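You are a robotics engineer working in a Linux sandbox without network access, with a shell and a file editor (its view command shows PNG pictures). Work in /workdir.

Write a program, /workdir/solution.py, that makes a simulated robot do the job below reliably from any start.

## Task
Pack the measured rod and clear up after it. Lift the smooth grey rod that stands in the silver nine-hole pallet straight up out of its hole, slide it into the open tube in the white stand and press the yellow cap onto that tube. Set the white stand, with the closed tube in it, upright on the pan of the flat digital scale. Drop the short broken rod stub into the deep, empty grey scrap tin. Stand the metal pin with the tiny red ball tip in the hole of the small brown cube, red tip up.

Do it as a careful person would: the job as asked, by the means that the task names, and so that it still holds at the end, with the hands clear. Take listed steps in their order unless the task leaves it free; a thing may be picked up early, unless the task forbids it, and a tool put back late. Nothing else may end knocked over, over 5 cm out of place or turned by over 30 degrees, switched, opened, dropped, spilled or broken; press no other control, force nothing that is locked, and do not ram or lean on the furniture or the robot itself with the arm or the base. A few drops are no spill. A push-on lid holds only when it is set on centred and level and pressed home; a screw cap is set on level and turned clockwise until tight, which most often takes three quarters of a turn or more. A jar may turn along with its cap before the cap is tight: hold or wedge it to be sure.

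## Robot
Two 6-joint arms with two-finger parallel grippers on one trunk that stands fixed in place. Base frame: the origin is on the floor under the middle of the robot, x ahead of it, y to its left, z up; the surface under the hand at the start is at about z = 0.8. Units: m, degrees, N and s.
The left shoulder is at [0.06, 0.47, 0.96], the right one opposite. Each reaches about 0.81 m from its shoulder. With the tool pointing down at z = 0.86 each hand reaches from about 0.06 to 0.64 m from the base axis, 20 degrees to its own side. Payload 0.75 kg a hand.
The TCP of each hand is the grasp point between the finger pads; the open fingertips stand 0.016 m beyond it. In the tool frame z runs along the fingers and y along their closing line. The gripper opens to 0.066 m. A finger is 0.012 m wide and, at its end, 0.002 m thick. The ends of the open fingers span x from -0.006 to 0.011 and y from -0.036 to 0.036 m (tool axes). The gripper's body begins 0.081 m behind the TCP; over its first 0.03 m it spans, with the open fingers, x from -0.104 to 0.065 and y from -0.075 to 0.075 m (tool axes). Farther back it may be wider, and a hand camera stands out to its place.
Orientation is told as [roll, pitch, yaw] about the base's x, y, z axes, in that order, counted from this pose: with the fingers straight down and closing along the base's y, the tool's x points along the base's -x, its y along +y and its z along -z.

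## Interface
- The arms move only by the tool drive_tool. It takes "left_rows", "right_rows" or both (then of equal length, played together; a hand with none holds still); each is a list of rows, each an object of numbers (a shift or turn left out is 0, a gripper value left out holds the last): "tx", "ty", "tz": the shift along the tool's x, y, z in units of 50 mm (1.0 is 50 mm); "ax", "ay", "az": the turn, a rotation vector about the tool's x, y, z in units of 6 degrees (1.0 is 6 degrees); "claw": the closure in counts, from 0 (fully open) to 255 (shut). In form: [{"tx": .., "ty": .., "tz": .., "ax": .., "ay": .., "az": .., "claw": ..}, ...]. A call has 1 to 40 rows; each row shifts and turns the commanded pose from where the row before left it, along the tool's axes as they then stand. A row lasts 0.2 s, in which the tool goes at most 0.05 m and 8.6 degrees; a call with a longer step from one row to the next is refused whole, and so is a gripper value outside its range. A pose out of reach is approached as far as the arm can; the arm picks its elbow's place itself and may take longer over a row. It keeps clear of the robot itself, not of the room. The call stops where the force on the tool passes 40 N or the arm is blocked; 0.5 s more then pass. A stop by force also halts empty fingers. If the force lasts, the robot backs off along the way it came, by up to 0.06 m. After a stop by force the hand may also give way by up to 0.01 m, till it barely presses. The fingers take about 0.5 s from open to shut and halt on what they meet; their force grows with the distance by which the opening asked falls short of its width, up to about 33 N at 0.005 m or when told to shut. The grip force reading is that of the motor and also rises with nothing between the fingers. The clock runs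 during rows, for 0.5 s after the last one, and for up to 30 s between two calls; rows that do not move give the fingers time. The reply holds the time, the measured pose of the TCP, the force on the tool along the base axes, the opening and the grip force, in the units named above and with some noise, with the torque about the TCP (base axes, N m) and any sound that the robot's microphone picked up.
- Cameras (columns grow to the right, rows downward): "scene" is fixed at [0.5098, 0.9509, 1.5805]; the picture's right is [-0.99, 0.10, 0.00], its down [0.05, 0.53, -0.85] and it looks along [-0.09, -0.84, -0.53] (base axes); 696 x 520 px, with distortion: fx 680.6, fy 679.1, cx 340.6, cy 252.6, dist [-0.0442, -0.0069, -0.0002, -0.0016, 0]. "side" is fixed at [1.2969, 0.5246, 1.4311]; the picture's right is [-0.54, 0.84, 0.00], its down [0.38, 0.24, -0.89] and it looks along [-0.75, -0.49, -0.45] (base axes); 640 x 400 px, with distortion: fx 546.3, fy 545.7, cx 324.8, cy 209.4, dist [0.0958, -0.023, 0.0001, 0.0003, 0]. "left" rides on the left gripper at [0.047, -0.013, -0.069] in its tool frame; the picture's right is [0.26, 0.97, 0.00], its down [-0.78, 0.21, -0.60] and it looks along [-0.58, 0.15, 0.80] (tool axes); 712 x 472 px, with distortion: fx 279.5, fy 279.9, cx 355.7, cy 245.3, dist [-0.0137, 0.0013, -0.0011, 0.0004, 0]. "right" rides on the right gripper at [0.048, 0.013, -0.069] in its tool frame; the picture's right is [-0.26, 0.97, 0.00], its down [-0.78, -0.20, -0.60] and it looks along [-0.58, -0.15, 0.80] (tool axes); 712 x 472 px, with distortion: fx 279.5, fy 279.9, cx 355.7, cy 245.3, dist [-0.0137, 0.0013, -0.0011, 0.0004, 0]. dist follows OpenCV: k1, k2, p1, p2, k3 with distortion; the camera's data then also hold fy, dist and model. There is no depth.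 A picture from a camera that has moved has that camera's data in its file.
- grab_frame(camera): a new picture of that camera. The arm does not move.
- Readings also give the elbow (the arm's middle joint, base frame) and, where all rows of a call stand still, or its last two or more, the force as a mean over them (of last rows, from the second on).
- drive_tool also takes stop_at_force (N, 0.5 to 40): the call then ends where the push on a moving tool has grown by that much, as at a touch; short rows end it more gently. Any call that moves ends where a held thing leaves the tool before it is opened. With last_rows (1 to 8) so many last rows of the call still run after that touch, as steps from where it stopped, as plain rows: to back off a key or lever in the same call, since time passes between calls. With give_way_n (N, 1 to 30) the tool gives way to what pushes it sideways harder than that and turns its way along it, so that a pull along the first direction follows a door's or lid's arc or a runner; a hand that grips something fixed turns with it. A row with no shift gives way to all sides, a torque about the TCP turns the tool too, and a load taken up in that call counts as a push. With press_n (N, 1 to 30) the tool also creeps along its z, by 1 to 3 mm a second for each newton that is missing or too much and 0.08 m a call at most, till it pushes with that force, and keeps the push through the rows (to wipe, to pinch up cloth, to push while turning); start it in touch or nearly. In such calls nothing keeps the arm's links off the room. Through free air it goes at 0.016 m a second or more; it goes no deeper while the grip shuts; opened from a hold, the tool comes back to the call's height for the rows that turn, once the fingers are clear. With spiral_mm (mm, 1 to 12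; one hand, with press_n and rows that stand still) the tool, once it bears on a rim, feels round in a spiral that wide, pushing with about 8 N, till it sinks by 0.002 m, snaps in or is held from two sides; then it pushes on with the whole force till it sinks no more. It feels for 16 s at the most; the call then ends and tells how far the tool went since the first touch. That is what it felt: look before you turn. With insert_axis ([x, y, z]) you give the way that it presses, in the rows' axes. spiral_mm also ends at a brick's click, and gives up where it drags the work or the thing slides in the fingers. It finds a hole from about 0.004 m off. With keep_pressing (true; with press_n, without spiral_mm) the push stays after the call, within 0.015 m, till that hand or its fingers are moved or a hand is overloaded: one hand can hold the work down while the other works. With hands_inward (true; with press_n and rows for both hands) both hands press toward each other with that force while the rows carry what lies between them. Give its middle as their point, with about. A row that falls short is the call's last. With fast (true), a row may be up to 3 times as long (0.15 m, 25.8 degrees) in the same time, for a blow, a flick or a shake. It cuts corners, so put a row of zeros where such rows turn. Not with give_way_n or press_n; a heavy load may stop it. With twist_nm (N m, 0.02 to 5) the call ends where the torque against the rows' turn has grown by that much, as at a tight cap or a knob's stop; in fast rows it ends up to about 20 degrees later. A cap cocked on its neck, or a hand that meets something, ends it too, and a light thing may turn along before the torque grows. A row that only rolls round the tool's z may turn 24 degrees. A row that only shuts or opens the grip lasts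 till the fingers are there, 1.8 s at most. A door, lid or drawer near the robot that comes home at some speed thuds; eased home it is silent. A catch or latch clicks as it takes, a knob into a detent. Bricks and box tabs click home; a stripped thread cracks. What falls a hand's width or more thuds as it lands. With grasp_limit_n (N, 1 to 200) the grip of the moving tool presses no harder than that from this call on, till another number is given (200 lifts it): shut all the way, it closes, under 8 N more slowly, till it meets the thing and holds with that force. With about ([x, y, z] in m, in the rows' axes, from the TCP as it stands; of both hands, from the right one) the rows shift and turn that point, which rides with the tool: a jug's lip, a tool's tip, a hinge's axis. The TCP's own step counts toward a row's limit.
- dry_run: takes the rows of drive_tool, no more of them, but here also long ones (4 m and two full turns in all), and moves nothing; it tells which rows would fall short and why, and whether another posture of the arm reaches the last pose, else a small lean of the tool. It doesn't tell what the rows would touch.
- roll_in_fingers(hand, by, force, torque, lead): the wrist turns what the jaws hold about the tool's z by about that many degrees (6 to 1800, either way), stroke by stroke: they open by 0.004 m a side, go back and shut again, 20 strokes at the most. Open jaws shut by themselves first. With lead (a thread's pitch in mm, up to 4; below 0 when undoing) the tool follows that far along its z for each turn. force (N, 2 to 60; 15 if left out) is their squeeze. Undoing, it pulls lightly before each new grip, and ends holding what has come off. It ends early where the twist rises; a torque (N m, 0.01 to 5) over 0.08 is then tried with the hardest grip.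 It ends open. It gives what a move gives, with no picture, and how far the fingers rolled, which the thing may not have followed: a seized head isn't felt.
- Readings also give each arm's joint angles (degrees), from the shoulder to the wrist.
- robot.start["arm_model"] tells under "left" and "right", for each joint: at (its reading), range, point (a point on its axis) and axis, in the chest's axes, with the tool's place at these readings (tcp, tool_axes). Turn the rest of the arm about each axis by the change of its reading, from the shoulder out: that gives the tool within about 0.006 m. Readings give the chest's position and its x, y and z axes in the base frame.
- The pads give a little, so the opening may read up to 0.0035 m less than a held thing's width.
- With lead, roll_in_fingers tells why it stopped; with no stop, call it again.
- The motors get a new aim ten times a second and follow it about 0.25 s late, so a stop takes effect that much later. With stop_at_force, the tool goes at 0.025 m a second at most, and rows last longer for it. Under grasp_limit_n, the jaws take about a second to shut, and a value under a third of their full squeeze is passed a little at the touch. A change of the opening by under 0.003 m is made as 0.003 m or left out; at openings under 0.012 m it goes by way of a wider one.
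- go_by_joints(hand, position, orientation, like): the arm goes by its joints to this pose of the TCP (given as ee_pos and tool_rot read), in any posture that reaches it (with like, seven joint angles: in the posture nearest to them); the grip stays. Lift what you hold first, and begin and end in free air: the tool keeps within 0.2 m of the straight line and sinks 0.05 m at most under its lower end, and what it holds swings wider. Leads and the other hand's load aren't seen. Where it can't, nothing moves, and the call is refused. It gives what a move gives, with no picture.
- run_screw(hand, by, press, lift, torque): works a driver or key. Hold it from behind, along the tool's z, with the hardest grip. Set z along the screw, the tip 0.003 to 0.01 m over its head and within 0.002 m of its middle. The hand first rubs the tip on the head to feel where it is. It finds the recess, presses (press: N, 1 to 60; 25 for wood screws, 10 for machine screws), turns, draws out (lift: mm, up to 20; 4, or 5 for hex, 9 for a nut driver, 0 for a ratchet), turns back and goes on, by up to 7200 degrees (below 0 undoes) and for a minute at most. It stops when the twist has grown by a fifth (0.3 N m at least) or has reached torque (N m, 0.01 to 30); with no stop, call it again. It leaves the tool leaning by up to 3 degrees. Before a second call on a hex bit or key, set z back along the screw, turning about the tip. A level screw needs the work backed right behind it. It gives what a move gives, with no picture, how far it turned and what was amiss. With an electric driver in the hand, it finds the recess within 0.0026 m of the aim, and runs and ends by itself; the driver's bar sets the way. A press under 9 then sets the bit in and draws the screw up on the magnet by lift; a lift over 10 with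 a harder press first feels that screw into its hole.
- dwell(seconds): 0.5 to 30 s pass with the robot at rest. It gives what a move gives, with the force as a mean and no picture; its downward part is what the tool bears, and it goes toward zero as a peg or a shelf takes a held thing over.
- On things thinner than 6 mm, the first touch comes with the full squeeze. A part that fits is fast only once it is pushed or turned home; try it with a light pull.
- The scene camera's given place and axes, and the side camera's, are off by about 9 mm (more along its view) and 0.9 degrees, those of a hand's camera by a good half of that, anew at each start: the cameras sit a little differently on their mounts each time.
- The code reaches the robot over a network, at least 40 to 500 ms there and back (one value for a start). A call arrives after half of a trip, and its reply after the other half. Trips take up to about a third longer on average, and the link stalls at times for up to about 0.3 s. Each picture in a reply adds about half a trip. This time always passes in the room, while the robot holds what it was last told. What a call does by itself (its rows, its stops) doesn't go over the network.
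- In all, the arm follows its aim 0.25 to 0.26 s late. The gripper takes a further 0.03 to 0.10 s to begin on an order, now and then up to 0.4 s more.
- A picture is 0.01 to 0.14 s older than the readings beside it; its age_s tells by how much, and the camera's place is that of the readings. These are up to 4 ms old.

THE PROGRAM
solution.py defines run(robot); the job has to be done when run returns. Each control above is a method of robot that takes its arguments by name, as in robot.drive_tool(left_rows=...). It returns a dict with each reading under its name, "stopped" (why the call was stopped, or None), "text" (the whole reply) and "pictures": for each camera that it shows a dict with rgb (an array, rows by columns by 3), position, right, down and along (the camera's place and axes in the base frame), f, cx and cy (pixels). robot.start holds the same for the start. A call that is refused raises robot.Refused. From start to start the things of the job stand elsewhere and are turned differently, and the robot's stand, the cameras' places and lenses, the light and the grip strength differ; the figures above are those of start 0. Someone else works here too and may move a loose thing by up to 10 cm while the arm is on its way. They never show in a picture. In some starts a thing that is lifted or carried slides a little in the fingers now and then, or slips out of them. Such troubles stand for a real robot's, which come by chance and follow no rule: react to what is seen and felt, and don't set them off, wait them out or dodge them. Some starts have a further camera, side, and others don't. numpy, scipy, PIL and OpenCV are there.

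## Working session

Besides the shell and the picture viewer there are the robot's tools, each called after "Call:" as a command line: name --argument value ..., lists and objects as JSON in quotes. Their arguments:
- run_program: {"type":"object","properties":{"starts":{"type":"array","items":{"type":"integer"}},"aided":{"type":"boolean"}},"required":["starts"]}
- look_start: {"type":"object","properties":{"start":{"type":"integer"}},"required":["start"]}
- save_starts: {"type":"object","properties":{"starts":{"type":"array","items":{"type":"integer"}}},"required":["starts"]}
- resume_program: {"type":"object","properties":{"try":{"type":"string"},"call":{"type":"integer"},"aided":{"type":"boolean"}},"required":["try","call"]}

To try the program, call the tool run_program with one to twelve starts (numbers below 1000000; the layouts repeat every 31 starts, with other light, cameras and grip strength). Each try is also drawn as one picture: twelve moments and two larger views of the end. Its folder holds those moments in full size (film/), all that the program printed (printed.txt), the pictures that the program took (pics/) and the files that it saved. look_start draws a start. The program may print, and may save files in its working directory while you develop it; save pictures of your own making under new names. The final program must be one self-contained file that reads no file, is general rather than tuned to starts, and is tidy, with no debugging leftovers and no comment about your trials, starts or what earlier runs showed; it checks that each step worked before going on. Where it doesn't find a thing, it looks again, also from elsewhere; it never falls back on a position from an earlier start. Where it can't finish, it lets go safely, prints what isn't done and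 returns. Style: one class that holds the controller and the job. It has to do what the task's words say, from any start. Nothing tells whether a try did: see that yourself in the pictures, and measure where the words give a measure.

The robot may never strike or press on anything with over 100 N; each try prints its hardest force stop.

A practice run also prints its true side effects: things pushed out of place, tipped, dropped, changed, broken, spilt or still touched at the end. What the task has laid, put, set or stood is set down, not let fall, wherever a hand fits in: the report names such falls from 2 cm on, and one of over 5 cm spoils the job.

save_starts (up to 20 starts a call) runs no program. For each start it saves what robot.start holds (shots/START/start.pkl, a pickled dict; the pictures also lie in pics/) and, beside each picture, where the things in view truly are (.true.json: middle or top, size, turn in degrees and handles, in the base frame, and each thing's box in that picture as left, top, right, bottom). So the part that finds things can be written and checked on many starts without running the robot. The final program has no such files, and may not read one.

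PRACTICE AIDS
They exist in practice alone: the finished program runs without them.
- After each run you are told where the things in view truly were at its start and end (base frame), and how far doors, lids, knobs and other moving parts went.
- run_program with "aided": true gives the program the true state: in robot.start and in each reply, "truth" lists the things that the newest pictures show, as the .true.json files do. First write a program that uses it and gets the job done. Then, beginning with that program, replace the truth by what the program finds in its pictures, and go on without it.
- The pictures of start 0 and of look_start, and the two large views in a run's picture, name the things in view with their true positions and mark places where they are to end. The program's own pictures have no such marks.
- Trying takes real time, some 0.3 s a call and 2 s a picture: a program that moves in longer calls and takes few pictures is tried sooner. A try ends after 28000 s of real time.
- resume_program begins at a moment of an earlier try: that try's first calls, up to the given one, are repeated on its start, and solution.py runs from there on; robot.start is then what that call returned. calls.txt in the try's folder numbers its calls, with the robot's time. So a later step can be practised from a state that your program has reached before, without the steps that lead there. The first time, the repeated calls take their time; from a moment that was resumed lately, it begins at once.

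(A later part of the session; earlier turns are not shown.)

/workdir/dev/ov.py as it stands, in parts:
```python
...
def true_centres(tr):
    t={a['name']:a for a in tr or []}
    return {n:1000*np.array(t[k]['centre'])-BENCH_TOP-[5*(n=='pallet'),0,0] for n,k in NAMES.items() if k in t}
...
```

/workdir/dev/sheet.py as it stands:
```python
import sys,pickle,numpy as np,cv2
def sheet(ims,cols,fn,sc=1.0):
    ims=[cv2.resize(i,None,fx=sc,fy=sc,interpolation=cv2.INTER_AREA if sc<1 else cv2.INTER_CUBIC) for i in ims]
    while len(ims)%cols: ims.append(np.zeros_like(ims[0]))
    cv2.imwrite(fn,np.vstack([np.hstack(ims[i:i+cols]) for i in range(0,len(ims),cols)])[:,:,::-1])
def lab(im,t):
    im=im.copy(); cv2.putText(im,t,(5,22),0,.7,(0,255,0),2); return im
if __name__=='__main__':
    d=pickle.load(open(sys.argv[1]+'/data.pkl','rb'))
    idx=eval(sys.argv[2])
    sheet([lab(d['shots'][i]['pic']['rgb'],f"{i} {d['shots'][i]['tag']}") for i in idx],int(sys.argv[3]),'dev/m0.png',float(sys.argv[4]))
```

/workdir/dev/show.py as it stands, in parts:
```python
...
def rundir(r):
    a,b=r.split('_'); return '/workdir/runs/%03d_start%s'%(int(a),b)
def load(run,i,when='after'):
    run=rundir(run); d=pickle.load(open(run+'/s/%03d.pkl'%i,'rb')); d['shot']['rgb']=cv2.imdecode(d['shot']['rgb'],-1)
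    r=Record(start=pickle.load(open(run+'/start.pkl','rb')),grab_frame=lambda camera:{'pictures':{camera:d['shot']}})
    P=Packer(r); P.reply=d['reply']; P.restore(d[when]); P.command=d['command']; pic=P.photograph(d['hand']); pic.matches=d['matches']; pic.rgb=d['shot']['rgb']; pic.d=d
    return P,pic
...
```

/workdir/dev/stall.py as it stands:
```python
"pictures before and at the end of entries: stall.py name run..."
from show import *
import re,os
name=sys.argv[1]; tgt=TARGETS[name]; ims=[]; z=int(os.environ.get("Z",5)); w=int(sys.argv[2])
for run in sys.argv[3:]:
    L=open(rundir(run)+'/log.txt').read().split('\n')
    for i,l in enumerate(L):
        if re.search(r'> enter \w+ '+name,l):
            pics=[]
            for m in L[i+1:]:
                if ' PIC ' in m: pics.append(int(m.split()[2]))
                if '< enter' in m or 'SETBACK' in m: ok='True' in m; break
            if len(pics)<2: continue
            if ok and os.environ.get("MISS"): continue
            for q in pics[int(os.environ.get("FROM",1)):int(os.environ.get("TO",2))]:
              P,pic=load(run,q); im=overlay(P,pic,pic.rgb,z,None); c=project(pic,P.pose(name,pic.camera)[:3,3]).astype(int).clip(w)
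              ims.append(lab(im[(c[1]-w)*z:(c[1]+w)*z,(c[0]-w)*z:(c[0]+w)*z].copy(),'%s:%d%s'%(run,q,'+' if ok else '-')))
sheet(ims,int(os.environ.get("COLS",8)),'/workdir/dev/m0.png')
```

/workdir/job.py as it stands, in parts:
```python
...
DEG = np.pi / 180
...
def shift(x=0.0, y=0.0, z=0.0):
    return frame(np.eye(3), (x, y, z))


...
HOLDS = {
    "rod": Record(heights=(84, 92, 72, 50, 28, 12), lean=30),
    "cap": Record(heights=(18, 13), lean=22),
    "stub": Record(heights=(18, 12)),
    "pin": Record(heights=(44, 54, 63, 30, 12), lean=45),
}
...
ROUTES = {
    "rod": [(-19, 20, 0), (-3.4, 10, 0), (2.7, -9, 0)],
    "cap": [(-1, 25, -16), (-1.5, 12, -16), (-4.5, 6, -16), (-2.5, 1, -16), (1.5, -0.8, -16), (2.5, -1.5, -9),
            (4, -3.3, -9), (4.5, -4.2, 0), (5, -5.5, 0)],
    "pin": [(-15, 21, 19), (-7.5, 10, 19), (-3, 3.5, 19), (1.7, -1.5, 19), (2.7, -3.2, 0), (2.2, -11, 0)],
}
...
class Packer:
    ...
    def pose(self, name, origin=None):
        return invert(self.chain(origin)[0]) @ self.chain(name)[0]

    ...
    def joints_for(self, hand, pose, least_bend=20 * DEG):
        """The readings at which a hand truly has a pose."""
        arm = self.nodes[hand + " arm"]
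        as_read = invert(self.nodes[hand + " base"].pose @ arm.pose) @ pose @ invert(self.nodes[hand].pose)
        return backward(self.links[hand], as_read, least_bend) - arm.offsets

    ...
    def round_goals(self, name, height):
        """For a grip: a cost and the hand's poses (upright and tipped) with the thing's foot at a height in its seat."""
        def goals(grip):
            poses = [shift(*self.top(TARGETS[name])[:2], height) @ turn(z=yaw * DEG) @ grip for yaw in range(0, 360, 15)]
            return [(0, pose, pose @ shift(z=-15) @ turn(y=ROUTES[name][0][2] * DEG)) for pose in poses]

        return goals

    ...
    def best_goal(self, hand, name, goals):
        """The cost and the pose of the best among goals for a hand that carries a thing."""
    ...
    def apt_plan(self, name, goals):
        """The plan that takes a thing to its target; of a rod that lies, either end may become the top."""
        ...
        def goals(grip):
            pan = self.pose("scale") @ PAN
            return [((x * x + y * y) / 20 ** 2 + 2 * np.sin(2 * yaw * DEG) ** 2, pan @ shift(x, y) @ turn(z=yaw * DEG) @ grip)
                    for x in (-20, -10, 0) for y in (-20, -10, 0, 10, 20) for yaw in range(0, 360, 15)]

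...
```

```bash
cd /workdir/dev; ALL=1 ./py ent2.py rod 032 | grep -E '^32_.. . rel +-?[0-9]+ \(([4-9]|1[0-9])' | cut -c1-260; ALL=1 ./py ent.py rod 032 | grep -E "32_69|32_56"; W=170 ./lg 32_69 85 150
```

```text
32_44 + rel -37 (6.7 -0.2 12.7) (7.0 0.2 12.7) (5.7 0.4 10.9) (4.7 0.2 8.6) (4.9 0.2 8.4) (4.4 -0.5 6.3) (3.1 -0.6 4.2) (2.1 -0.2 2.8) (1.8 0.5 2.0) (-0.0 0.3 -1.0)
32_44 + rel -38 (7.2 0.1 12.2) (7.7 0.4 12.5) (6.6 0.1 10.5) (6.0 -0.6 8.2) (5.9 -0.1 7.8) (3.0 0.1 3.9) (2.2 0.0 2.8) (0.6 0.3 1.1) (-0.0 0.0 -0.9)
32_47 + rel -42 (5.6 -1.3 12.0) (6.2 -0.5 12.3) (6.1 -0.6 12.2) (6.0 -0.3 10.7) (4.9 0.3 9.1) (5.4 1.2 9.2) (4.1 0.0 6.0) (2.2 -0.2 1.9) (0.1 1.1 1.0) (-0.1 0.8 -0.5)
32_47 + rel -42 (5.7 -0.9 12.1) (6.2 -0.3 12.4) (6.3 0.1 12.5) (5.7 0.6 10.9) (4.5 0.9 9.2) (3.6 -0.0 5.5) (3.4 0.3 5.3) (1.8 -0.1 2.4) (1.4 -0.2 1.6) (-0.3 -0.4 -1.3)
32_56 + rel -14 (5.7 -0.4 11.2) (6.1 -0.5 11.5) (6.0 -0.8 11.3) (5.9 -0.9 11.0) (5.3 -1.4 8.0) (3.1 -1.2 4.3) (2.5 -0.2 3.3) (0.7 0.1 0.5) (0.5 0.1 -0.3)
32_56 + rel -11 (6.9 0.3 11.0) (7.4 0.1 10.5) (6.6 0.0 8.9) (4.5 -0.4 5.4) (3.6 -0.5 3.7) (1.6 -1.3 0.4)
32_57 + rel -58 (6.5 0.5 11.7) (6.0 2.2 11.5) (5.1 1.1 9.2) (4.8 0.7 6.6) (3.9 -0.6 4.2) (3.9 -0.7 3.7) (1.5 0.6 2.4) (0.9 -0.4 0.3)
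32_57 + rel -59 (6.0 0.5 12.4) (6.4 2.4 12.1) (5.5 1.1 9.4) (4.9 -0.2 6.7) (3.7 0.7 6.1) (2.8 -0.5 3.8) (1.8 -0.4 2.3) (0.8 -0.8 0.8) (-0.3 -0.4 -0.3)
32_64 + rel  69 (6.5 -0.2 12.1) (6.0 -1.7 9.3) (4.8 0.6 5.7) (3.6 0.5 4.2) (1.9 -0.5 3.3) (1.0 -0.0 0.9) (-0.5 0.1 -0.4)
32_64 + rel  70 (5.8 0.1 11.9) (5.4 -0.9 10.0) (4.3 0.1 6.7) (3.3 0.2 5.0) (3.3 0.2 4.6) (2.0 -0.8 4.3) (0.5 -0.8 2.2) (0.4 -0.6 -0.1)
32_69 - rel -60 (5.4 -0.4 11.8) (4.9 0.4 11.8) (4.6 0.7 10.8) (4.6 0.5 8.5) (4.1 -0.2 6.0) (3.3 -0.1 4.3) (2.8 -0.2 3.0) (2.3 0.3 2.8) (2.3 0.2 2.6) (1.6 1.1 2.4) (1.1 1.7 1.7) (1.4 2.2 1.6) (0.8 1.1 1.6) (0.2 1.0 1.4) (-0.4 1.5 1.2)
32_69 + rel  46 (5.3 0.4 12.3) (5.6 -0.1 12.5) (5.6 -0.3 11.8) (5.3 -0.1 10.7) (4.9 0.2 9.2) (5.1 -0.0 9.0) (3.8 -0.7 7.4) (3.3 -0.1 5.4) (2.1 0.4 2.8) (1.4 -1.2 2.4) (0.6 -0.5 0.2)
32_56 72 + model at rim 0.5 0.1 err -1.1 -0.2 0.4 sum -0.6 -0.1
32_56 101 - model at rim -0.8 -1.5 err -2.1 -0.4 -0.4 sum -2.9 -1.9
32_56 136 - model at rim -41.2 -8.2 err -4.8 -0.5 -0.6 sum -46.0 -8.7
32_56 157 + model at rim 0.9 -1.0 err -0.5 0.4 0.5 sum 0.4 -0.6
32_56 185 - model at rim 3.4 0.2 err -2.6 -0.8 0.2 sum 0.8 -0.7
32_56 223 - model at rim -47.7 -5.9 err -1.0 0.2 0.3 sum -48.8 -5.6
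32_69 73 + model at rim -13.6 1.2 err 0.9 -0.6 -0.1 sum -12.7 0.6
32_69 99 - model at rim 1.1 1.7 err -3.7 -0.4 -1.2 sum -2.6 1.3
32_69 136 - model at rim 0.7 -0.5 err 0.3 -0.1 -0.3 sum 0.9 -0.6
32_69 167 + model at rim -10.7 1.2 err 0.7 -0.6 0.1 sum -9.9 0.6
32_69 192 + model at rim 0.6 -0.5 err 0.1 -0.0 0.2 sum 0.7 -0.5
32_69 228 - model at rim 0.6 0.3 err 0.7 0.2 -0.1 sum 1.3 0.5
85 PIC 28 r pallet 0.90 scale 1.00 rod 0.48 pin 1.00 stand 0.97 tube 0.89 | rod in hand [82.1 -0.2 72.2] ax [50.7 0.2]
85 < confirm True
86 . r 13 [595.2 -90.0 247.7] lag [2.6 2.0 -10.2] gap 9.0 Fz -6 
86 > enter right rod
86 > steer right 1.5
87 . r 5 [550.3 -79.9 212.9] lag [-2.6 -2.4 12.7] gap 9.0 Fz -4 miss [-1.5 -1.8 6.0] rot [0.2 -0.3 0.4] 
88 . r 1 [548.9 -83.1 219.6] lag [0.5 -5.2 11.8] gap 9.0 Fz -4 miss [0.6 -0.3 -1.0] rot [0.3 0.3 0.1] 
89 PIC 29 r rod 0.53 | rod in hand [82.1 -0.2 72.2] ax [50.7 0.2]
89 > slide right 3 10 1.5
90 . r 1 [551.9 -85.4 221.2] lag [2.9 1.0 -8.1] gap 9.0 Fz -2 miss [12.8 -18.7 -10.8] rot [0.0 0.7 -0.2] 
91 . r 2 [554.5 -84.0 221.5] lag [2.8 0.4 -11.2] gap 9.0 Fz -1 miss [9.9 -17.4 -11.2] rot [0.1 0.8 -0.2] 
92 . r 2 [556.0 -84.5 218.1] lag [3.3 0.6 -11.2] gap 9.0 Fz -0 miss [9.8 -16.1 -7.7] rot [-0.1 0.6 -0.2] 
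93 . r 2 [558.7 -84.6 215.2] lag [3.2 0.6 -10.1] gap 9.0 Fz 0 miss [8.3 -13.9 -4.8] rot [-0.1 0.6 -0.1] 
94 . r 2 [561.4 -84.6 214.8] lag [3.4 0.3 -10.5] gap 9.0 Fz -1 miss [6.3 -11.8 -4.4] rot [-0.1 0.7 -0.3] 
95 . r 2 [563.9 -86.0 214.9] lag [3.7 1.0 -11.7] gap 9.0 Fz -0 miss [5.9 -8.9 -4.5] rot [-0.2 0.7 -0.4] 
96 . r 2 [567.3 -85.2 213.4] lag [3.0 0.2 -11.7] gap 9.0 Fz -1 miss [3.0 -6.6 -3.1] rot [-0.1 0.8 -0.3] 
97 . r 2 [570.2 -86.3 212.0] lag [2.7 0.4 -11.6] gap 9.0 Fz -1 miss [2.1 -3.7 -1.7] rot [-0.1 0.8 -0.4] 
98 . r 2 [572.9 -87.2 210.3] lag [2.8 0.8 -10.9] gap 9.0 Fz -1 miss [1.1 -1.1 0.1] rot [-0.1 0.7 -0.4] 
98 < slide 1.5 
99 PIC 30 r rod 0.51 | rod in hand [82.1 -0.2 72.2] ax [50.7 0.2]
99 > slide right 1.5 5 0.7
100 . r 1 [572.5 -86.6 210.3] lag [-0.8 1.5 -15.9] gap 9.0 Fz 2 miss [-3.5 5.0 -13.9] rot [-0.0 0.7 -0.4] 
101 . r 1 [572.4 -86.4 209.3] lag [-0.6 1.1 -16.7] gap 9.0 Fz 5 miss [-3.5 4.6 -12.9] rot [0.1 0.6 -0.4] 
102 . r 1 [572.1 -86.5 206.9] lag [-0.4 0.8 -16.0] gap 9.0 Fz 4 miss [-3.4 4.7 -10.5] rot [0.1 0.8 -0.4] 
103 . r 1 [571.7 -87.0 204.5] lag [-0.7 1.2 -15.0] gap 9.0 Fz 4 miss [-2.6 4.7 -8.1] rot [-0.0 0.7 -0.4] 
104 . r 1 [570.9 -87.0 202.8] lag [-0.8 1.3 -14.5] gap 9.0 Fz 5 miss [-2.2 3.9 -6.4] rot [0.1 0.7 -0.4] 
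105 . r 1 [570.4 -86.8 201.5] lag [-1.4 1.4 -14.3] gap 9.0 Fz 4 miss [-1.9 3.6 -5.1] rot [0.0 0.7 -0.3] 
106 . r 1 [569.5 -86.1 201.2] lag [-1.7 1.0 -15.0] gap 9.0 Fz 4 miss [-2.1 2.8 -4.9] rot [0.1 0.9 -0.2] 
107 . r 1 [569.1 -85.9 200.8] lag [-2.4 0.8 -15.9] gap 9.0 Fz 5 miss [-2.0 2.9 -4.7] rot [0.1 1.1 -0.0] 
108 . r 1 [568.2 -84.9 200.5] lag [-2.6 -0.2 -16.7] gap 9.0 Fz 6 miss [-2.4 1.9 -4.5] rot [0.2 1.3 0.2] 
109 . r 1 [567.2 -84.0 199.6] lag [-2.5 -1.5 -17.0] gap 9.1 Fz 6 miss [-2.6 1.2 -3.8] rot [0.3 1.7 0.5] 
109 < slide 4.5 
109 > slide right 1.5 5 0.7
110 . r 1 [567.2 -83.7 199.4] lag [-0.9 -3.1 -23.2] gap 9.1 Fz 9 miss [-2.7 0.3 -7.7] rot [0.4 1.9 0.4] 
111 . r 2 [566.2 -84.5 199.3] lag [-1.5 -3.2 -25.0] gap 9.1 Fz 10 miss [-1.5 0.3 -7.7] rot [0.5 2.0 0.6] 
112 . r 2 [565.3 -84.8 199.0] lag [-1.8 -3.3 -26.5] gap 9.1 Fz 10 miss [-1.0 -0.1 -7.4] rot [0.5 2.1 0.4] 
113 . r 1 [564.7 -84.5 198.8] lag [-2.1 -4.0 -28.0] gap 9.1 Fz 11 miss [-1.2 -0.9 -7.3] rot [0.6 2.2 0.2] 
113 < slide 7.1 
114 PIC 31 r rod 0.73 | rod in hand [84.0 -0.2 69.6] ax [52.4 0.1]
114 > slide right 7
115 . r 1 [562.9 -85.0 199.0] lag [0.4 -3.7 -2.1] gap 9.1 Fz -0 miss [1.5 -1.1 21.3] rot [0.1 -0.7 -0.4] 
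116 . r 4 [562.4 -85.2 199.3] lag [1.9 -3.2 4.6] gap 9.0 Fz -6 miss [2.0 -1.4 21.0] rot [-0.0 -1.4 -0.2] 
117 . r 4 [563.9 -86.2 201.6] lag [1.7 -1.8 9.4] gap 9.0 Fz -8 miss [1.8 0.4 18.8] rot [-0.1 -1.9 -0.1] 
118 . r 4 [565.0 -85.4 207.4] lag [1.1 -1.6 10.6] gap 9.0 Fz -9 miss [0.6 0.7 13.0] rot [-0.3 -2.0 -0.0] 
119 . r 4 [565.5 -85.0 211.0] lag [0.5 -1.5 14.0] gap 9.0 Fz -9 miss [-0.0 0.9 9.3] rot [-0.4 -2.1 0.2] 
119 < slide 9.3 
120 PIC 32 r rod 0.71 | rod in hand [84.1 -0.2 69.4] ax [52.6 0.2]
120 < enter False 
120 JOINTS enter rod [ 50 34 72 -72 49 87]
120 ROUTE A
121 . r 12 [596.2 -89.8 241.0] lag [0.7 -2.3 20.2] gap 9.0 Fz -8 
122 PIC 33 r rod 0.77 | rod in hand [84.1 -0.2 69.4] ax [52.6 0.2]
122 > relocate tube
122 > confirm tube
123 . r 13 [551.0 -171.4 211.6] lag [1.1 -1.9 -16.3] gap 9.0 Fz 5 
124 PIC 34 r pallet 0.91 scale 1.00 rod 0.75 stand 0.97 tube 0.84 | rod in hand [84.1 -0.2 69.4] ax [52.6 0.2]
124 < confirm True
125 . r 12 [597.2 -89.9 244.8] lag [-0.5 0.0 5.0] gap 9.0 Fz 0 
125 > enter right rod
125 > steer right 1.5
126 . r 3 [579.0 -94.3 221.4] lag [-2.4 0.1 13.5] gap 9.0 Fz 0 miss [1.3 0.4 1.7] rot [0.1 -0.3 -0.1] 
127 . r 1 [578.7 -92.6 224.2] lag [-0.4 0.4 10.3] gap 9.0 Fz -9 miss [-0.0 -0.6 -1.1] rot [-0.0 -0.0 -0.0] 
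128 PIC 35 r rod 0.80 | rod in hand [83.7 -0.2 69.8] ax [52.3 0.2]
128 > slide right 3 10 1.5
129 . r 1 [580.6 -93.6 226.3] lag [3.3 0.7 -9.0] gap 9.0 Fz -2 miss [12.0 -8.5 -11.2] rot [-0.0 0.7 -0.1] 
130 . r 2 [582.3 -93.4 224.8] lag [3.4 0.9 -10.7] gap 9.0 Fz -2 miss [10.6 -7.5 -9.7] rot [-0.1 0.7 -0.1] 
131 . r 2 [583.7 -92.5 221.8] lag [3.9 0.3 -10.7] gap 9.0 Fz -2 miss [8.8 -7.2 -6.7] rot [0.0 0.8 -0.1] 
132 . r 2 [585.9 -92.6 219.2] lag [4.2 0.4 -10.0] gap 9.0 Fz -3 miss [7.4 -5.7 -4.1] rot [-0.1 0.7 -0.2] 
133 . r 2 [589.3 -92.4 218.9] lag [3.5 0.3 -10.9] gap 9.0 Fz -3 miss [4.4 -3.4 -3.8] rot [-0.1 0.9 -0.2] 
134 . r 2 [591.2 -91.9 217.0] lag [4.1 -0.0 -10.8] gap 9.0 Fz -4 miss [2.6 -2.5 -1.9] rot [-0.1 0.9 -0.2] 
135 . r 2 [593.7 -91.9 215.8] lag [4.3 -0.0 -11.0] gap 9.0 Fz -4 miss [0.8 -0.8 -0.7] rot [-0.1 0.9 -0.2] 
135 < slide 1.3 
136 PIC 36 r rod 0.78 | rod in hand [83.6 -0.3 70.0] ax [52.1 0.2]
136 > slide right 1.5 5 0.7
137 . r 1 [594.6 -92.2 212.8] lag [2.4 -1.3 -14.4] gap 9.0 Fz 1 miss [3.7 -2.3 -18.7] rot [-0.1 0.6 -0.2] 
138 . r 1 [595.0 -92.5 210.5] lag [2.9 -0.8 -13.5] gap 9.0 Fz 1 miss [3.8 -1.8 -16.4] rot [-0.2 0.5 -0.2] 
139 . r 1 [595.7 -92.5 206.8] lag [3.1 -0.3 -11.1] gap 9.0 Fz -2 miss [3.9 -1.4 -12.6] rot [-0.2 0.2 -0.1] 
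140 . r 1 [596.8 -92.0 205.8] lag [3.2 -0.0 -11.4] gap 9.0 Fz -3 miss [2.7 -1.0 -11.7] rot [-0.2 0.2 -0.1] 
141 . r 1 [597.5 -91.3 204.6] lag [3.1 -0.2 -11.6] gap 9.0 Fz -3 miss [1.8 -1.1 -10.4] rot [-0.3 0.2 -0.1] 
142 . r 1 [598.3 -91.6 203.5] lag [2.7 0.2 -12.0] gap 9.0 Fz 0 miss [1.4 -0.3 -9.3] rot [-0.3 0.2 -0.1] 
143 . r 1 [598.7 -91.4 203.0] lag [2.4 0.4 -13.0] gap 9.0 Fz -1 miss [1.1 0.1 -8.8] rot [-0.4 0.2 0.0] 
144 . r 1 [599.3 -91.2 203.4] lag [1.6 0.4 -14.9] gap 9.0 Fz 3 miss [0.0 0.2 -9.3] rot [-0.3 0.4 -0.1] 
145 . r 1 [599.9 -91.1 203.2] lag [0.4 0.4 -16.4] gap 9.0 Fz 5 miss [-1.1 0.5 -9.1] rot [-0.3 0.7 -0.2] 
146 . r 2 [600.8 -90.4 202.7] lag [-1.7 -0.6 -17.6] gap 9.0 Fz 9 miss [-3.0 1.2 -8.6] rot [-0.2 1.2 -0.1] 
146 < slide 8.0 
147 PIC 37 r rod 0.77 | rod in hand [83.6 -0.3 70.1] ax [52.1 0.2]
147 > slide right 7
148 . r 1 [599.6 -90.8 203.2] lag [-0.6 -0.3 10.9] gap 9.0 Fz -4 miss [1.2 -0.5 21.9] rot [-0.1 -0.5 -0.1] 
149 . r 4 [599.4 -90.5 207.6] lag [0.3 -0.3 13.5] gap 9.0 Fz -9 miss [1.1 -0.8 17.5] rot [-0.0 -0.8 -0.2] 
150 . r 4 [599.9 -89.8 213.7] lag [0.6 -1.0 14.5] gap 9.0 Fz -9 miss [0.3 -1.0 11.5] rot [0.0 -0.9 -0.2] 
```

```bash
cd /workdir/dev; grep -h -E "ROUTE|in hand|< enter|plan" ../runs/032_start69/log.txt | cut -c1-170 | head -24; echo;  grep -h -E "ROUTE|in hand|< enter|plan" ../runs/032_start56/log.txt | cut -c1-170 | head -40; FROM=0 TO=3 COLS=9 Z=3 ./py stall.py rod 34 32_56 32_57
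```

```text
 39 ROUTE B
 39 > plan rod
 39 JOINTS plan rod r 7.9 h84 g34 rel50 roll0 1s
 53  PIC 21 r scale 0.83 stand 0.88 tin 0.81 cap 0.88 tube 0.62 rod 0.92 pin 0.55 stub 0.95 | rod in hand [64.5 -0.1 57.2] ax [49.9 0.1]
 61 PIC 22 r rod 0.79 | rod in hand [82.3 -0.2 71.8] ax [50.9 0.2]
 63   PIC 23 r pallet 0.91 scale 1.00 rod 0.83 pin 1.00 stand 0.97 tube 0.86 | rod in hand [81.8 -0.3 72.4] ax [50.5 0.2]
 67  PIC 24 r scale 1.00 stand 1.00 rod 0.91 | rod in hand [81.7 -0.2 72.9] ax [50.3 0.2]
 73  PIC 25 r scale 1.00 stand 1.00 rod 0.87 | rod in hand [81.6 -0.2 73.0] ax [50.3 0.2]
 76  PIC 26 r rod 0.73 | rod in hand [82.1 -0.2 72.2] ax [50.7 0.2]
 76 < enter True 
 81 ROUTE C
 83 PIC 27 r rod 0.55 | rod in hand [82.1 -0.2 72.2] ax [50.7 0.2]
 85   PIC 28 r pallet 0.90 scale 1.00 rod 0.48 pin 1.00 stand 0.97 tube 0.89 | rod in hand [82.1 -0.2 72.2] ax [50.7 0.2]
 89  PIC 29 r rod 0.53 | rod in hand [82.1 -0.2 72.2] ax [50.7 0.2]
 99  PIC 30 r rod 0.51 | rod in hand [82.1 -0.2 72.2] ax [50.7 0.2]
114  PIC 31 r rod 0.73 | rod in hand [84.0 -0.2 69.6] ax [52.4 0.1]
120  PIC 32 r rod 0.71 | rod in hand [84.1 -0.2 69.4] ax [52.6 0.2]
120 < enter False 
120 ROUTE A
122 PIC 33 r rod 0.77 | rod in hand [84.1 -0.2 69.4] ax [52.6 0.2]
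124   PIC 34 r pallet 0.91 scale 1.00 rod 0.75 stand 0.97 tube 0.84 | rod in hand [84.1 -0.2 69.4] ax [52.6 0.2]
128  PIC 35 r rod 0.80 | rod in hand [83.7 -0.2 69.8] ax [52.3 0.2]
136  PIC 36 r rod 0.78 | rod in hand [83.6 -0.3 70.0] ax [52.1 0.2]
147  PIC 37 r rod 0.77 | rod in hand [83.6 -0.3 70.1] ax [52.1 0.2]

 39 ROUTE C
 39 > plan rod
 39 JOINTS plan rod r 3.1 h84 g34 rel25 roll0 1s
 53  PIC 21 r pallet 0.91 stand 1.00 cap 1.00 rod 0.90 | rod in hand [34.6 0.2 80.4] ax [24.2 -0.1]
 60 PIC 22 r scale 1.00 stand 0.98 tube 0.87 rod 0.90 | rod in hand [34.2 0.2 80.7] ax [24.0 -0.1]
 62  PIC 23 r scale 1.00 stand 0.98 tube 0.74 rod 0.94 | rod in hand [34.1 0.2 80.9] ax [24.0 -0.1]
 72  PIC 24 r scale 1.00 stand 1.00 tube 0.87 rod 0.88 | rod in hand [34.2 0.2 80.9] ax [24.1 -0.1]
 84  PIC 25 r scale 1.00 stand 1.00 tube 0.83 rod 0.93 | rod in hand [34.2 0.2 81.0] ax [24.1 -0.1]
 84 < enter True 
 89 ROUTE A
 91 PIC 26 r scale 1.00 stand 0.98 tube 0.83 rod 0.92 | rod in hand [34.2 0.2 81.0] ax [24.2 -0.1]
 93  PIC 27 r scale 0.94 stand 0.99 tube 0.89 rod 0.90 | rod in hand [34.1 0.2 81.1] ax [24.1 -0.1]
101  PIC 28 r scale 1.00 stand 0.99 tube 0.91 rod 0.89 | rod in hand [34.1 0.2 81.2] ax [24.2 -0.1]
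113  PIC 29 r scale 1.00 stand 1.00 tube 0.85!20 rod 0.93 | rod in hand [34.1 0.2 81.2] ax [24.2 -0.2]
119  PIC 30 r scale 1.00 stand 0.97 tube 0.81 rod 0.91 | rod in hand [34.2 0.2 81.2] ax [24.2 -0.2]
119 < enter False cpu 1.7
119 ROUTE B
121 PIC 31 r scale 1.00 stand 1.00 tube 0.83 rod 0.88 | rod in hand [34.2 0.2 81.2] ax [24.3 -0.2]
130  PIC 32 r scale 0.99 stub 1.00 stand 0.99 rod 0.96 | rod in hand [34.2 0.2 81.2] ax [24.3 -0.2]
136  PIC 33 r scale 0.00!59 stand 1.00 tube 0.84 rod 0.95 | rod in hand [34.3 0.2 81.2] ax [24.4 -0.2]
141  PIC 34 r scale 0.99 stand 0.99 tube 0.94 rod 0.96 | rod in hand [34.3 0.1 81.2] ax [24.4 -0.2]
142  PIC 35 r scale 1.00 stand 0.98 rod 0.96 | rod in hand [34.3 0.1 81.2] ax [24.5 -0.2]
142 < enter False cpu 1.6
142 ROUTE C
144 PIC 36 r scale 0.93 stand 0.98 tube 0.90 rod 0.88 | rod in hand [34.2 0.1 81.2] ax [24.5 -0.2]
147  PIC 37 r scale 1.00!19 stand 0.98 tube 0.87 rod 0.87 | rod in hand [35.1 0.2 81.1] ax [25.1 -0.2]
157  PIC 38 r scale 1.00 stand 0.98 tube 0.95 rod 0.82 | rod in hand [35.0 0.2 81.1] ax [25.1 -0.2]
167  PIC 39 r scale 0.83 stand 1.00 tube 0.93 rod 0.92 | rod in hand [35.0 0.2 81.2] ax [25.1 -0.2]
167 < enter True 
172 ROUTE A
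174 PIC 40 r scale 1.00 stand 0.98 tube 0.97 rod 0.84 | rod in hand [34.8 0.2 81.2] ax [25.0 -0.2]
178  PIC 41 r scale 0.89 stand 0.99 tube 0.84 rod 0.93 | rod in hand [34.2 0.2 81.5] ax [24.5 -0.2]
185  PIC 42 r scale 1.00 stand 0.99 tube 0.88 rod 0.89 | rod in hand [34.1 0.2 81.5] ax [24.5 -0.2]
199  PIC 43 r scale 1.00 stand 1.00 tube 0.93 rod 0.92 | rod in hand [34.1 0.2 81.5] ax [24.5 -0.2]
205  PIC 44 r scale 1.00 stand 1.00 tube 0.92 rod 0.85 | rod in hand [34.1 0.2 81.6] ax [24.4 -0.2]
205 < enter False cpu 1.8
205 ROUTE B
207 PIC 45 r scale 0.92 stand 1.00 tube 0.89 rod 0.84 | rod in hand [34.1 0.2 81.6] ax [24.4 -0.2]
216  PIC 46 r scale 1.00 stub 0.97 stand 0.99 tube 0.83 rod 0.92 | rod in hand [33.1 0.1 82.0] ax [23.7 -0.2]
223  PIC 47 r scale 1.00 stub 1.00 stand 0.99 tube 0.80 rod 0.93 | rod in hand [33.1 0.1 82.0] ax [23.7 -0.2]
```

View /workdir/dev/m0.png

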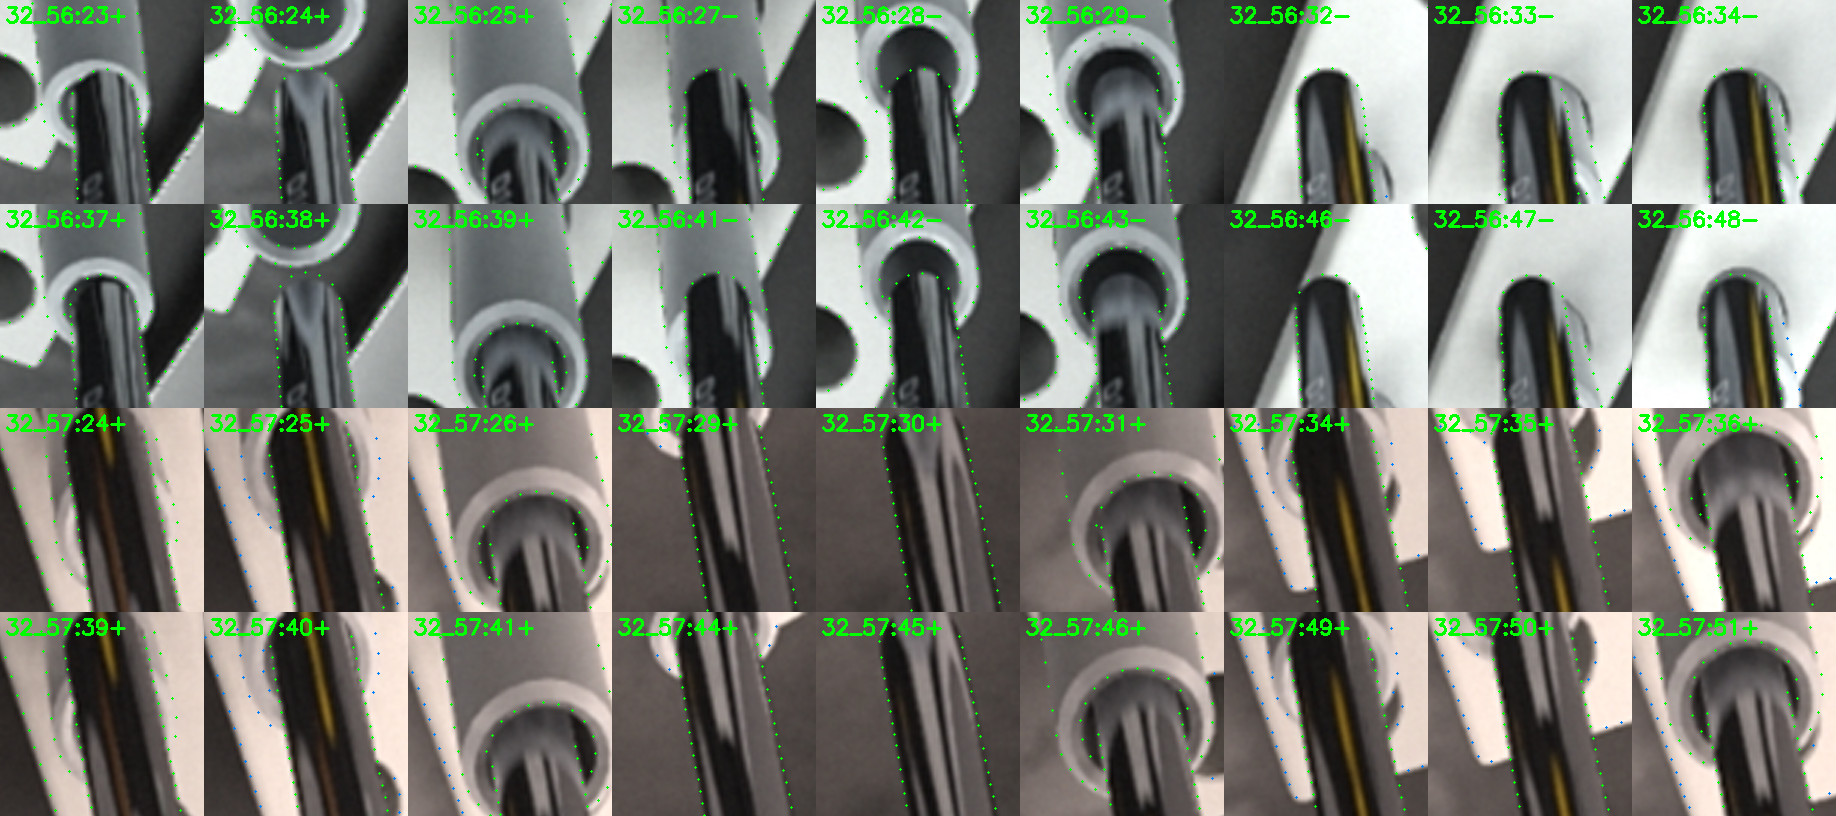

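```bash
cd /workdir/dev; cat > t9.py <<'E'
from show import *
import job
for run in ('32_44','32_56','32_57','32_64','32_69'):
  for tip,lean in ((0,30),(-15,30),(-15,25),(-12,25)):
    job.ROUTES['rod']=[(-28,18,tip)]; job.HOLDS['rod'].lean=lean
    P,_=load(run,19); goals=P.round_goals('rod',28); p=P.apt_plan('rod',goals); g=p.grip
    c,goal=P.best_goal(p.hand,'rod',goals(g.pose))
    print(run,tip,lean,'cost %.1f'%p.cost,g.height,'lean %.0f'%(np.arctan2(-g.pose[2,0],-g.pose[2,2])/DEG),(P.joints_for(p.hand,P.pose('rod')@g.pose)/DEG).round(),(P.joints_for(p.hand,goal)/DEG).round(),(P.joints_for(p.hand,shift(z=66)@goal)/DEG).round())
E
./py t9.py; for d in ../runs/02[489]* ../runs/03*; do echo -n "$(basename $d) "; grep -h "rod in hand" $d/log.txt | head -2 | sed 's/.*rod in hand//' | tr '\n' ' '; echo; done | awk '{gsub(/[\[\]]/,""); d=sqrt(($2-$8)^2+($4-$10)^2); if (d>2) print}'
```

```text
32_44 0 30 cost 2.2 84 lean 25 [ 10.  11. 105.   2.  40.  -3.] [ 28.  25.  86. -17.  49.  41.] [ 28.  22.  79. -15.  59.  37.]
32_44 -15 30 cost 2.7 84 lean 20 [ 10.  13. 100.   1.  48.  -2.] [ 27.  27.  81. -13.  55.  36.] [ 27.  24.  73. -11.  66.  34.]
32_44 -15 25 cost 2.4 84 lean 20 [ 10.  13. 100.   1.  48.  -2.] [ 27.  27.  81. -13.  55.  36.] [ 27.  24.  73. -11.  66.  34.]
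32_44 -12 25 cost 2.2 84 lean 20 [ 10.  13. 100.   1.  48.  -2.] [ 27.  27.  81. -13.  55.  36.] [ 27.  24.  73. -11.  66.  34.]
32_56 0 30 cost 2.7 84 lean 30 [ 32.  13. 103.   8.  36. -25.] [43. 32. 76. -3. 43. -5.] [43. 29. 69. -3. 54. -5.]
32_56 -15 30 cost 3.1 84 lean 25 [ 32.  15.  99.   4.  43. -21.] [43. 35. 70. -3. 52. -5.] [43. 32. 61. -4. 63. -5.]
32_56 -15 25 cost 3.0 84 lean 25 [ 32.  15.  99.   4.  43. -21.] [43. 35. 70. -3. 52. -5.] [43. 32. 61. -4. 63. -5.]
32_56 -12 25 cost 3.0 84 lean 25 [ 32.  15.  99.   4.  43. -21.] [43. 35. 70. -3. 52. -5.] [43. 32. 61. -4. 63. -5.]
32_57 0 30 cost 2.8 84 lean 30 [13. 18. 96.  4. 36. -4.] [26. 32. 75. -6. 43. 14.] [26. 29. 68. -5. 53. 12.]
32_57 -15 30 cost 3.1 84 lean 30 [13. 18. 96.  4. 36. -4.] [ 29.  34.  72. -17.  48.  37.] [ 29.  31.  64. -14.  58.  33.]
32_57 -15 25 cost 3.1 84 lean 25 [13. 20. 91.  3. 44. -4.] [26. 35. 69. -4. 51. 12.] [26. 33. 60. -3. 62. 11.]
32_57 -12 25 cost 3.0 84 lean 30 [13. 18. 96.  4. 36. -4.] [ 29.  34.  72. -17.  48.  37.] [ 29.  31.  64. -14.  58.  33.]
32_64 0 30 cost 2.4 84 lean 25 [ 17.   9. 108.   7.  37. -17.] [ 36.  26.  84. -21.  48.  49.] [ 36.  23.  77. -19.  58.  45.]
32_64 -15 30 cost 2.8 84 lean 20 [ 20.  11. 104.  -4.  43.   9.] [ 35.  28.  80. -16.  54.  44.] [ 35.  25.  72. -14.  65.  41.]
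32_64 -15 25 cost 2.5 84 lean 20 [ 20.  11. 104.  -4.  43.   9.] [ 35.  28.  80. -16.  54.  44.] [ 35.  25.  72. -14.  65.  41.]
32_64 -12 25 cost 2.4 84 lean 20 [ 20.  11. 104.  -4.  43.   9.] [ 35.  28.  80. -16.  54.  44.] [ 35.  25.  72. -14.  65.  41.]
32_69 0 30 cost 5.3 84 lean 40 [ 21.  24.  91.  30.  32. -45.] [ 33.  42.  63.  13.  37. -20.] [ 33.  39.  55.  10.  48. -17.]
32_69 -15 30 cost 5.7 84 lean 35 [26. 24. 88.  4. 33. -8.] [ 33.  44.  56.   9.  46. -17.] [ 33.  43.  46.   8.  58. -15.]
32_69 -15 25 cost 6.1 84 lean 35 [26. 24. 88.  4. 33. -8.] [ 33.  44.  56.   9.  46. -17.] [ 33.  43.  46.   8.  58. -15.]
32_69 -12 25 cost 6.1 84 lean 35 [26. 24. 88.  4. 33. -8.] [ 33.  44.  56.   9.  46. -17.] [ 33.  43.  46.   8.  58. -15.]
024_start40  49.9 -0.1 73.2 ax 34.9 0.2  48.2 -0.1 74.4 ax 33.5 0.2 
028_start54  41.3 -0.1 75.9 ax 29.6 0.0  40.7 -0.1 77.9 ax 28.8 0.0 
028_start56  40.7 0.1 77.0 ax 29.1 -0.0  44.6 0.1 84.2 ax 29.1 -0.1 
028_start61  42.1 0.1 77.2 ax 29.7 0.0  44.2 -0.0 78.5 ax 30.6 0.2 
030_start64  36.3 0.2 81.0 ax 25.1 0.0  40.5 -0.0 90.6 ax 25.0 0.1 
031_start69  55.1 0.0 68.4 ax 40.0 0.1  62.1 -0.1 79.2 ax 38.8 0.1 
032_start44  29.9 -0.1 82.7 ax 20.1 0.1  27.7 -0.1 84.0 ax 18.8 0.1 
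032_start69  64.5 -0.1 57.2 ax 49.9 0.1  82.3 -0.2 71.8 ax 50.9 0.2 
```

```bash
cd /workdir/dev; W=150 ./lg 32_69 52 61 | grep -v "^ *[0-9]* *[<>]"; echo; W=150 ./lg 31_69 50 62 | grep -v "^ *[0-9]* *[<>]"; cat > t9.py <<'E'
from show import *
for run,a,b in (('32_69',52,62),('31_69',50,62),('30_64',50,62)):
    C={n:x for n,k,a_,x in pickle.load(open(rundir(run)+'/calls.pkl','rb'))['calls']}
    for n in range(a,b):
        if n in C:
            t=true_centres(C[n].get('truth')); print(run,n,'hand z %.1f'%(1000*C[n]['right_ee_pos'][2]-800),t.get('rod'),t.get('pallet'))
E
./py t9.py
```

```text
52 . r 0 [569.0 -217.5 130.1] lag [1.1 -2.8 -5.1] gap 9.0 Fz 5 
53 PIC 21 r scale 0.83 stand 0.88 tin 0.81 cap 0.88 tube 0.62 rod 0.92 pin 0.55 stub 0.95 | rod in hand [64.5 -0.1 57.2] ax [49.9 0.1]
54 . r 1 [568.9 -218.7 130.4] lag [3.1 -1.2 20.9] gap 9.0 Fz -10 miss [0.4 1.1 27.6] rot [0.3 -0.4 -0.1] 
55 . r 4 [569.4 -218.8 133.7] lag [2.7 -0.5 24.7] gap 9.0 Fz -11 miss [-0.1 1.3 24.4] rot [0.4 -0.7 -0.5] 
56 . r 4 [569.7 -218.7 140.9] lag [2.2 0.0 24.5] gap 9.0 Fz -10 miss [-0.4 1.2 17.1] rot [0.4 -0.7 -0.4] 
57 . r 4 [570.1 -218.8 147.1] lag [1.4 0.7 25.3] gap 9.0 Fz -10 miss [-0.7 1.4 10.9] rot [0.3 -0.7 -0.6] 
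58 . r 4 [569.9 -218.7 154.6] lag [1.1 1.3 24.9] gap 9.0 Fz -11 miss [-0.6 1.3 3.5] rot [0.2 -0.6 -0.4] 
59 . r 2 [569.9 -218.6 158.6] lag [0.6 1.8 23.7] gap 9.0 Fz -9 miss [-0.6 1.2 -0.6] rot [0.1 -0.5 -0.4] 
59 JOINTS pick rod [ 12 30 80 53 58 -88]
60 . r 16 [598.8 -91.3 213.0] lag [1.7 2.2 1.8] gap 9.0 Fz -3 
61 PIC 22 r rod 0.79 | rod in hand [82.3 -0.2 71.8] ax [50.9 0.2]

50 . r 2 [568.4 -215.7 133.1] lag [0.3 -3.7 -6.3] gap 34.0 Fz 7 miss [-0.2 -0.9 -1.4] rot [0.1 -0.2 0.1] 
51 . r 1 [568.0 -215.8 131.8] lag [0.8 -4.1 -6.1] gap 34.0 Fz 7 miss [0.2 -0.9 -0.1] rot [0.0 -0.2 0.1] 
52 . r 0 [568.3 -216.3 131.5] lag [0.5 -3.6 -5.8] gap 8.9 Fz 7 
53 PIC 21 r scale 0.84 stand 0.98 tube 0.89 rod 0.68 stub 0.96 | rod in hand [55.1 0.0 68.4] ax [40.0 0.1]
54 . r 1 [568.4 -217.5 132.0] lag [3.0 -1.5 21.3] gap 8.9 Fz -8 miss [0.5 1.1 27.6] rot [-0.1 -0.4 -0.3] 
55 . r 4 [568.1 -217.8 134.9] lag [3.3 -0.5 25.4] gap 8.9 Fz -12 miss [0.9 1.3 24.7] rot [0.0 -0.7 -0.2] 
56 . r 4 [569.8 -217.0 144.5] lag [1.8 -0.4 22.8] gap 9.0 Fz -10 miss [-1.0 1.1 15.1] rot [-0.1 -0.4 -0.4] 
57 . r 4 [568.2 -217.5 148.8] lag [2.6 0.5 25.5] gap 8.8 Fz -10 miss [0.6 1.0 10.8] rot [-0.1 -0.7 -0.4] 
58 . r 4 [568.8 -216.9 156.5] lag [2.1 0.6 24.8] gap 8.8 Fz -10 miss [-0.1 0.7 3.0] rot [-0.0 -0.6 -0.4] 
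59 . r 2 [568.8 -217.0 159.0] lag [1.9 1.1 24.8] gap 8.8 Fz -10 miss [-0.1 0.8 0.6] rot [-0.0 -0.7 -0.4] 
59 JOINTS pick rod [ 21 22 88 26 37 -41]
60 . r 20 [599.0 -90.2 214.5] lag [0.7 1.3 1.3] gap 8.8 Fz -7 
61 PIC 22 r scale 1.00 stand 1.00 rod 0.76 | rod in hand [62.1 -0.1 79.2] ax [38.8 0.1]
62 . r 15 [549.2 -170.3 193.9] lag [-0.1 -1.5 22.5] gap 9.0 Fz 4 
32_69 52 hand z 129.1 [ 569. -217.   94.] [ 527. -259.   33.]
32_69 54 hand z 129.5 [ 568. -218.   94.] [ 527. -259.   33.]
32_69 55 hand z 132.7 [ 569. -218.   97.] [ 527. -259.   33.]
32_69 56 hand z 139.9 [ 569. -218.  105.] [ 527. -259.   33.]
32_69 57 hand z 146.1 [ 569. -218.  111.] [ 527. -259.   33.]
32_69 58 hand z 153.5 [ 569. -217.   95.] [ 527. -259.   33.]
32_69 59 hand z 157.5 [ 569. -217.   99.] [ 527. -259.   33.]
32_69 60 hand z 210.9 [600. -91. 153.] [ 527. -259.   33.]
31_69 50 hand z 131.9 [ 569. -217.   94.] [ 527. -259.   33.]
31_69 51 hand z 130.6 [ 569. -217.   94.] [ 527. -259.   33.]
31_69 52 hand z 130.3 [ 568. -217.   94.] [ 527. -259.   33.]
31_69 54 hand z 130.7 [ 568. -218.   94.] [ 527. -259.   33.]
31_69 55 hand z 133.6 [ 568. -218.   97.] [ 527. -259.   33.]
31_69 56 hand z 143.2 [ 569. -218.   94.] [ 527. -259.   33.]
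31_69 57 hand z 147.5 [ 568. -218.   98.] [ 527. -259.   33.]
31_69 58 hand z 155.2 [ 569. -218.  106.] [ 527. -259.   33.]
31_69 59 hand z 157.6 [ 569. -217.  108.] [ 527. -259.   33.]
31_69 60 hand z 213.0 [600. -90. 164.] [ 527. -259.   33.]
30_64 50 hand z 140.5 [ 500. -326.   94.] [ 458. -368.   33.]
30_64 51 hand z 137.5 [ 500. -326.   94.] [ 458. -368.   33.]
30_64 52 hand z 135.6 [ 500. -326.   94.] [ 458. -368.   33.]
30_64 53 hand z 135.4 [ 500. -327.   94.] [ 458. -368.   33.]
30_64 55 hand z 137.8 [ 500. -326.   96.] [ 458. -368.   33.]
30_64 56 hand z 145.8 [ 500. -326.   94.] [ 458. -368.   33.]
30_64 57 hand z 150.8 [ 500. -326.   98.] [ 458. -368.   33.]
30_64 58 hand z 157.8 [ 500. -326.  106.] [ 458. -368.   33.]
30_64 59 hand z 162.1 [ 501. -326.  110.] [ 458. -368.   33.]
30_64 60 hand z 221.1 [ 530. -201.  168.] [ 458. -368.   33.]
```

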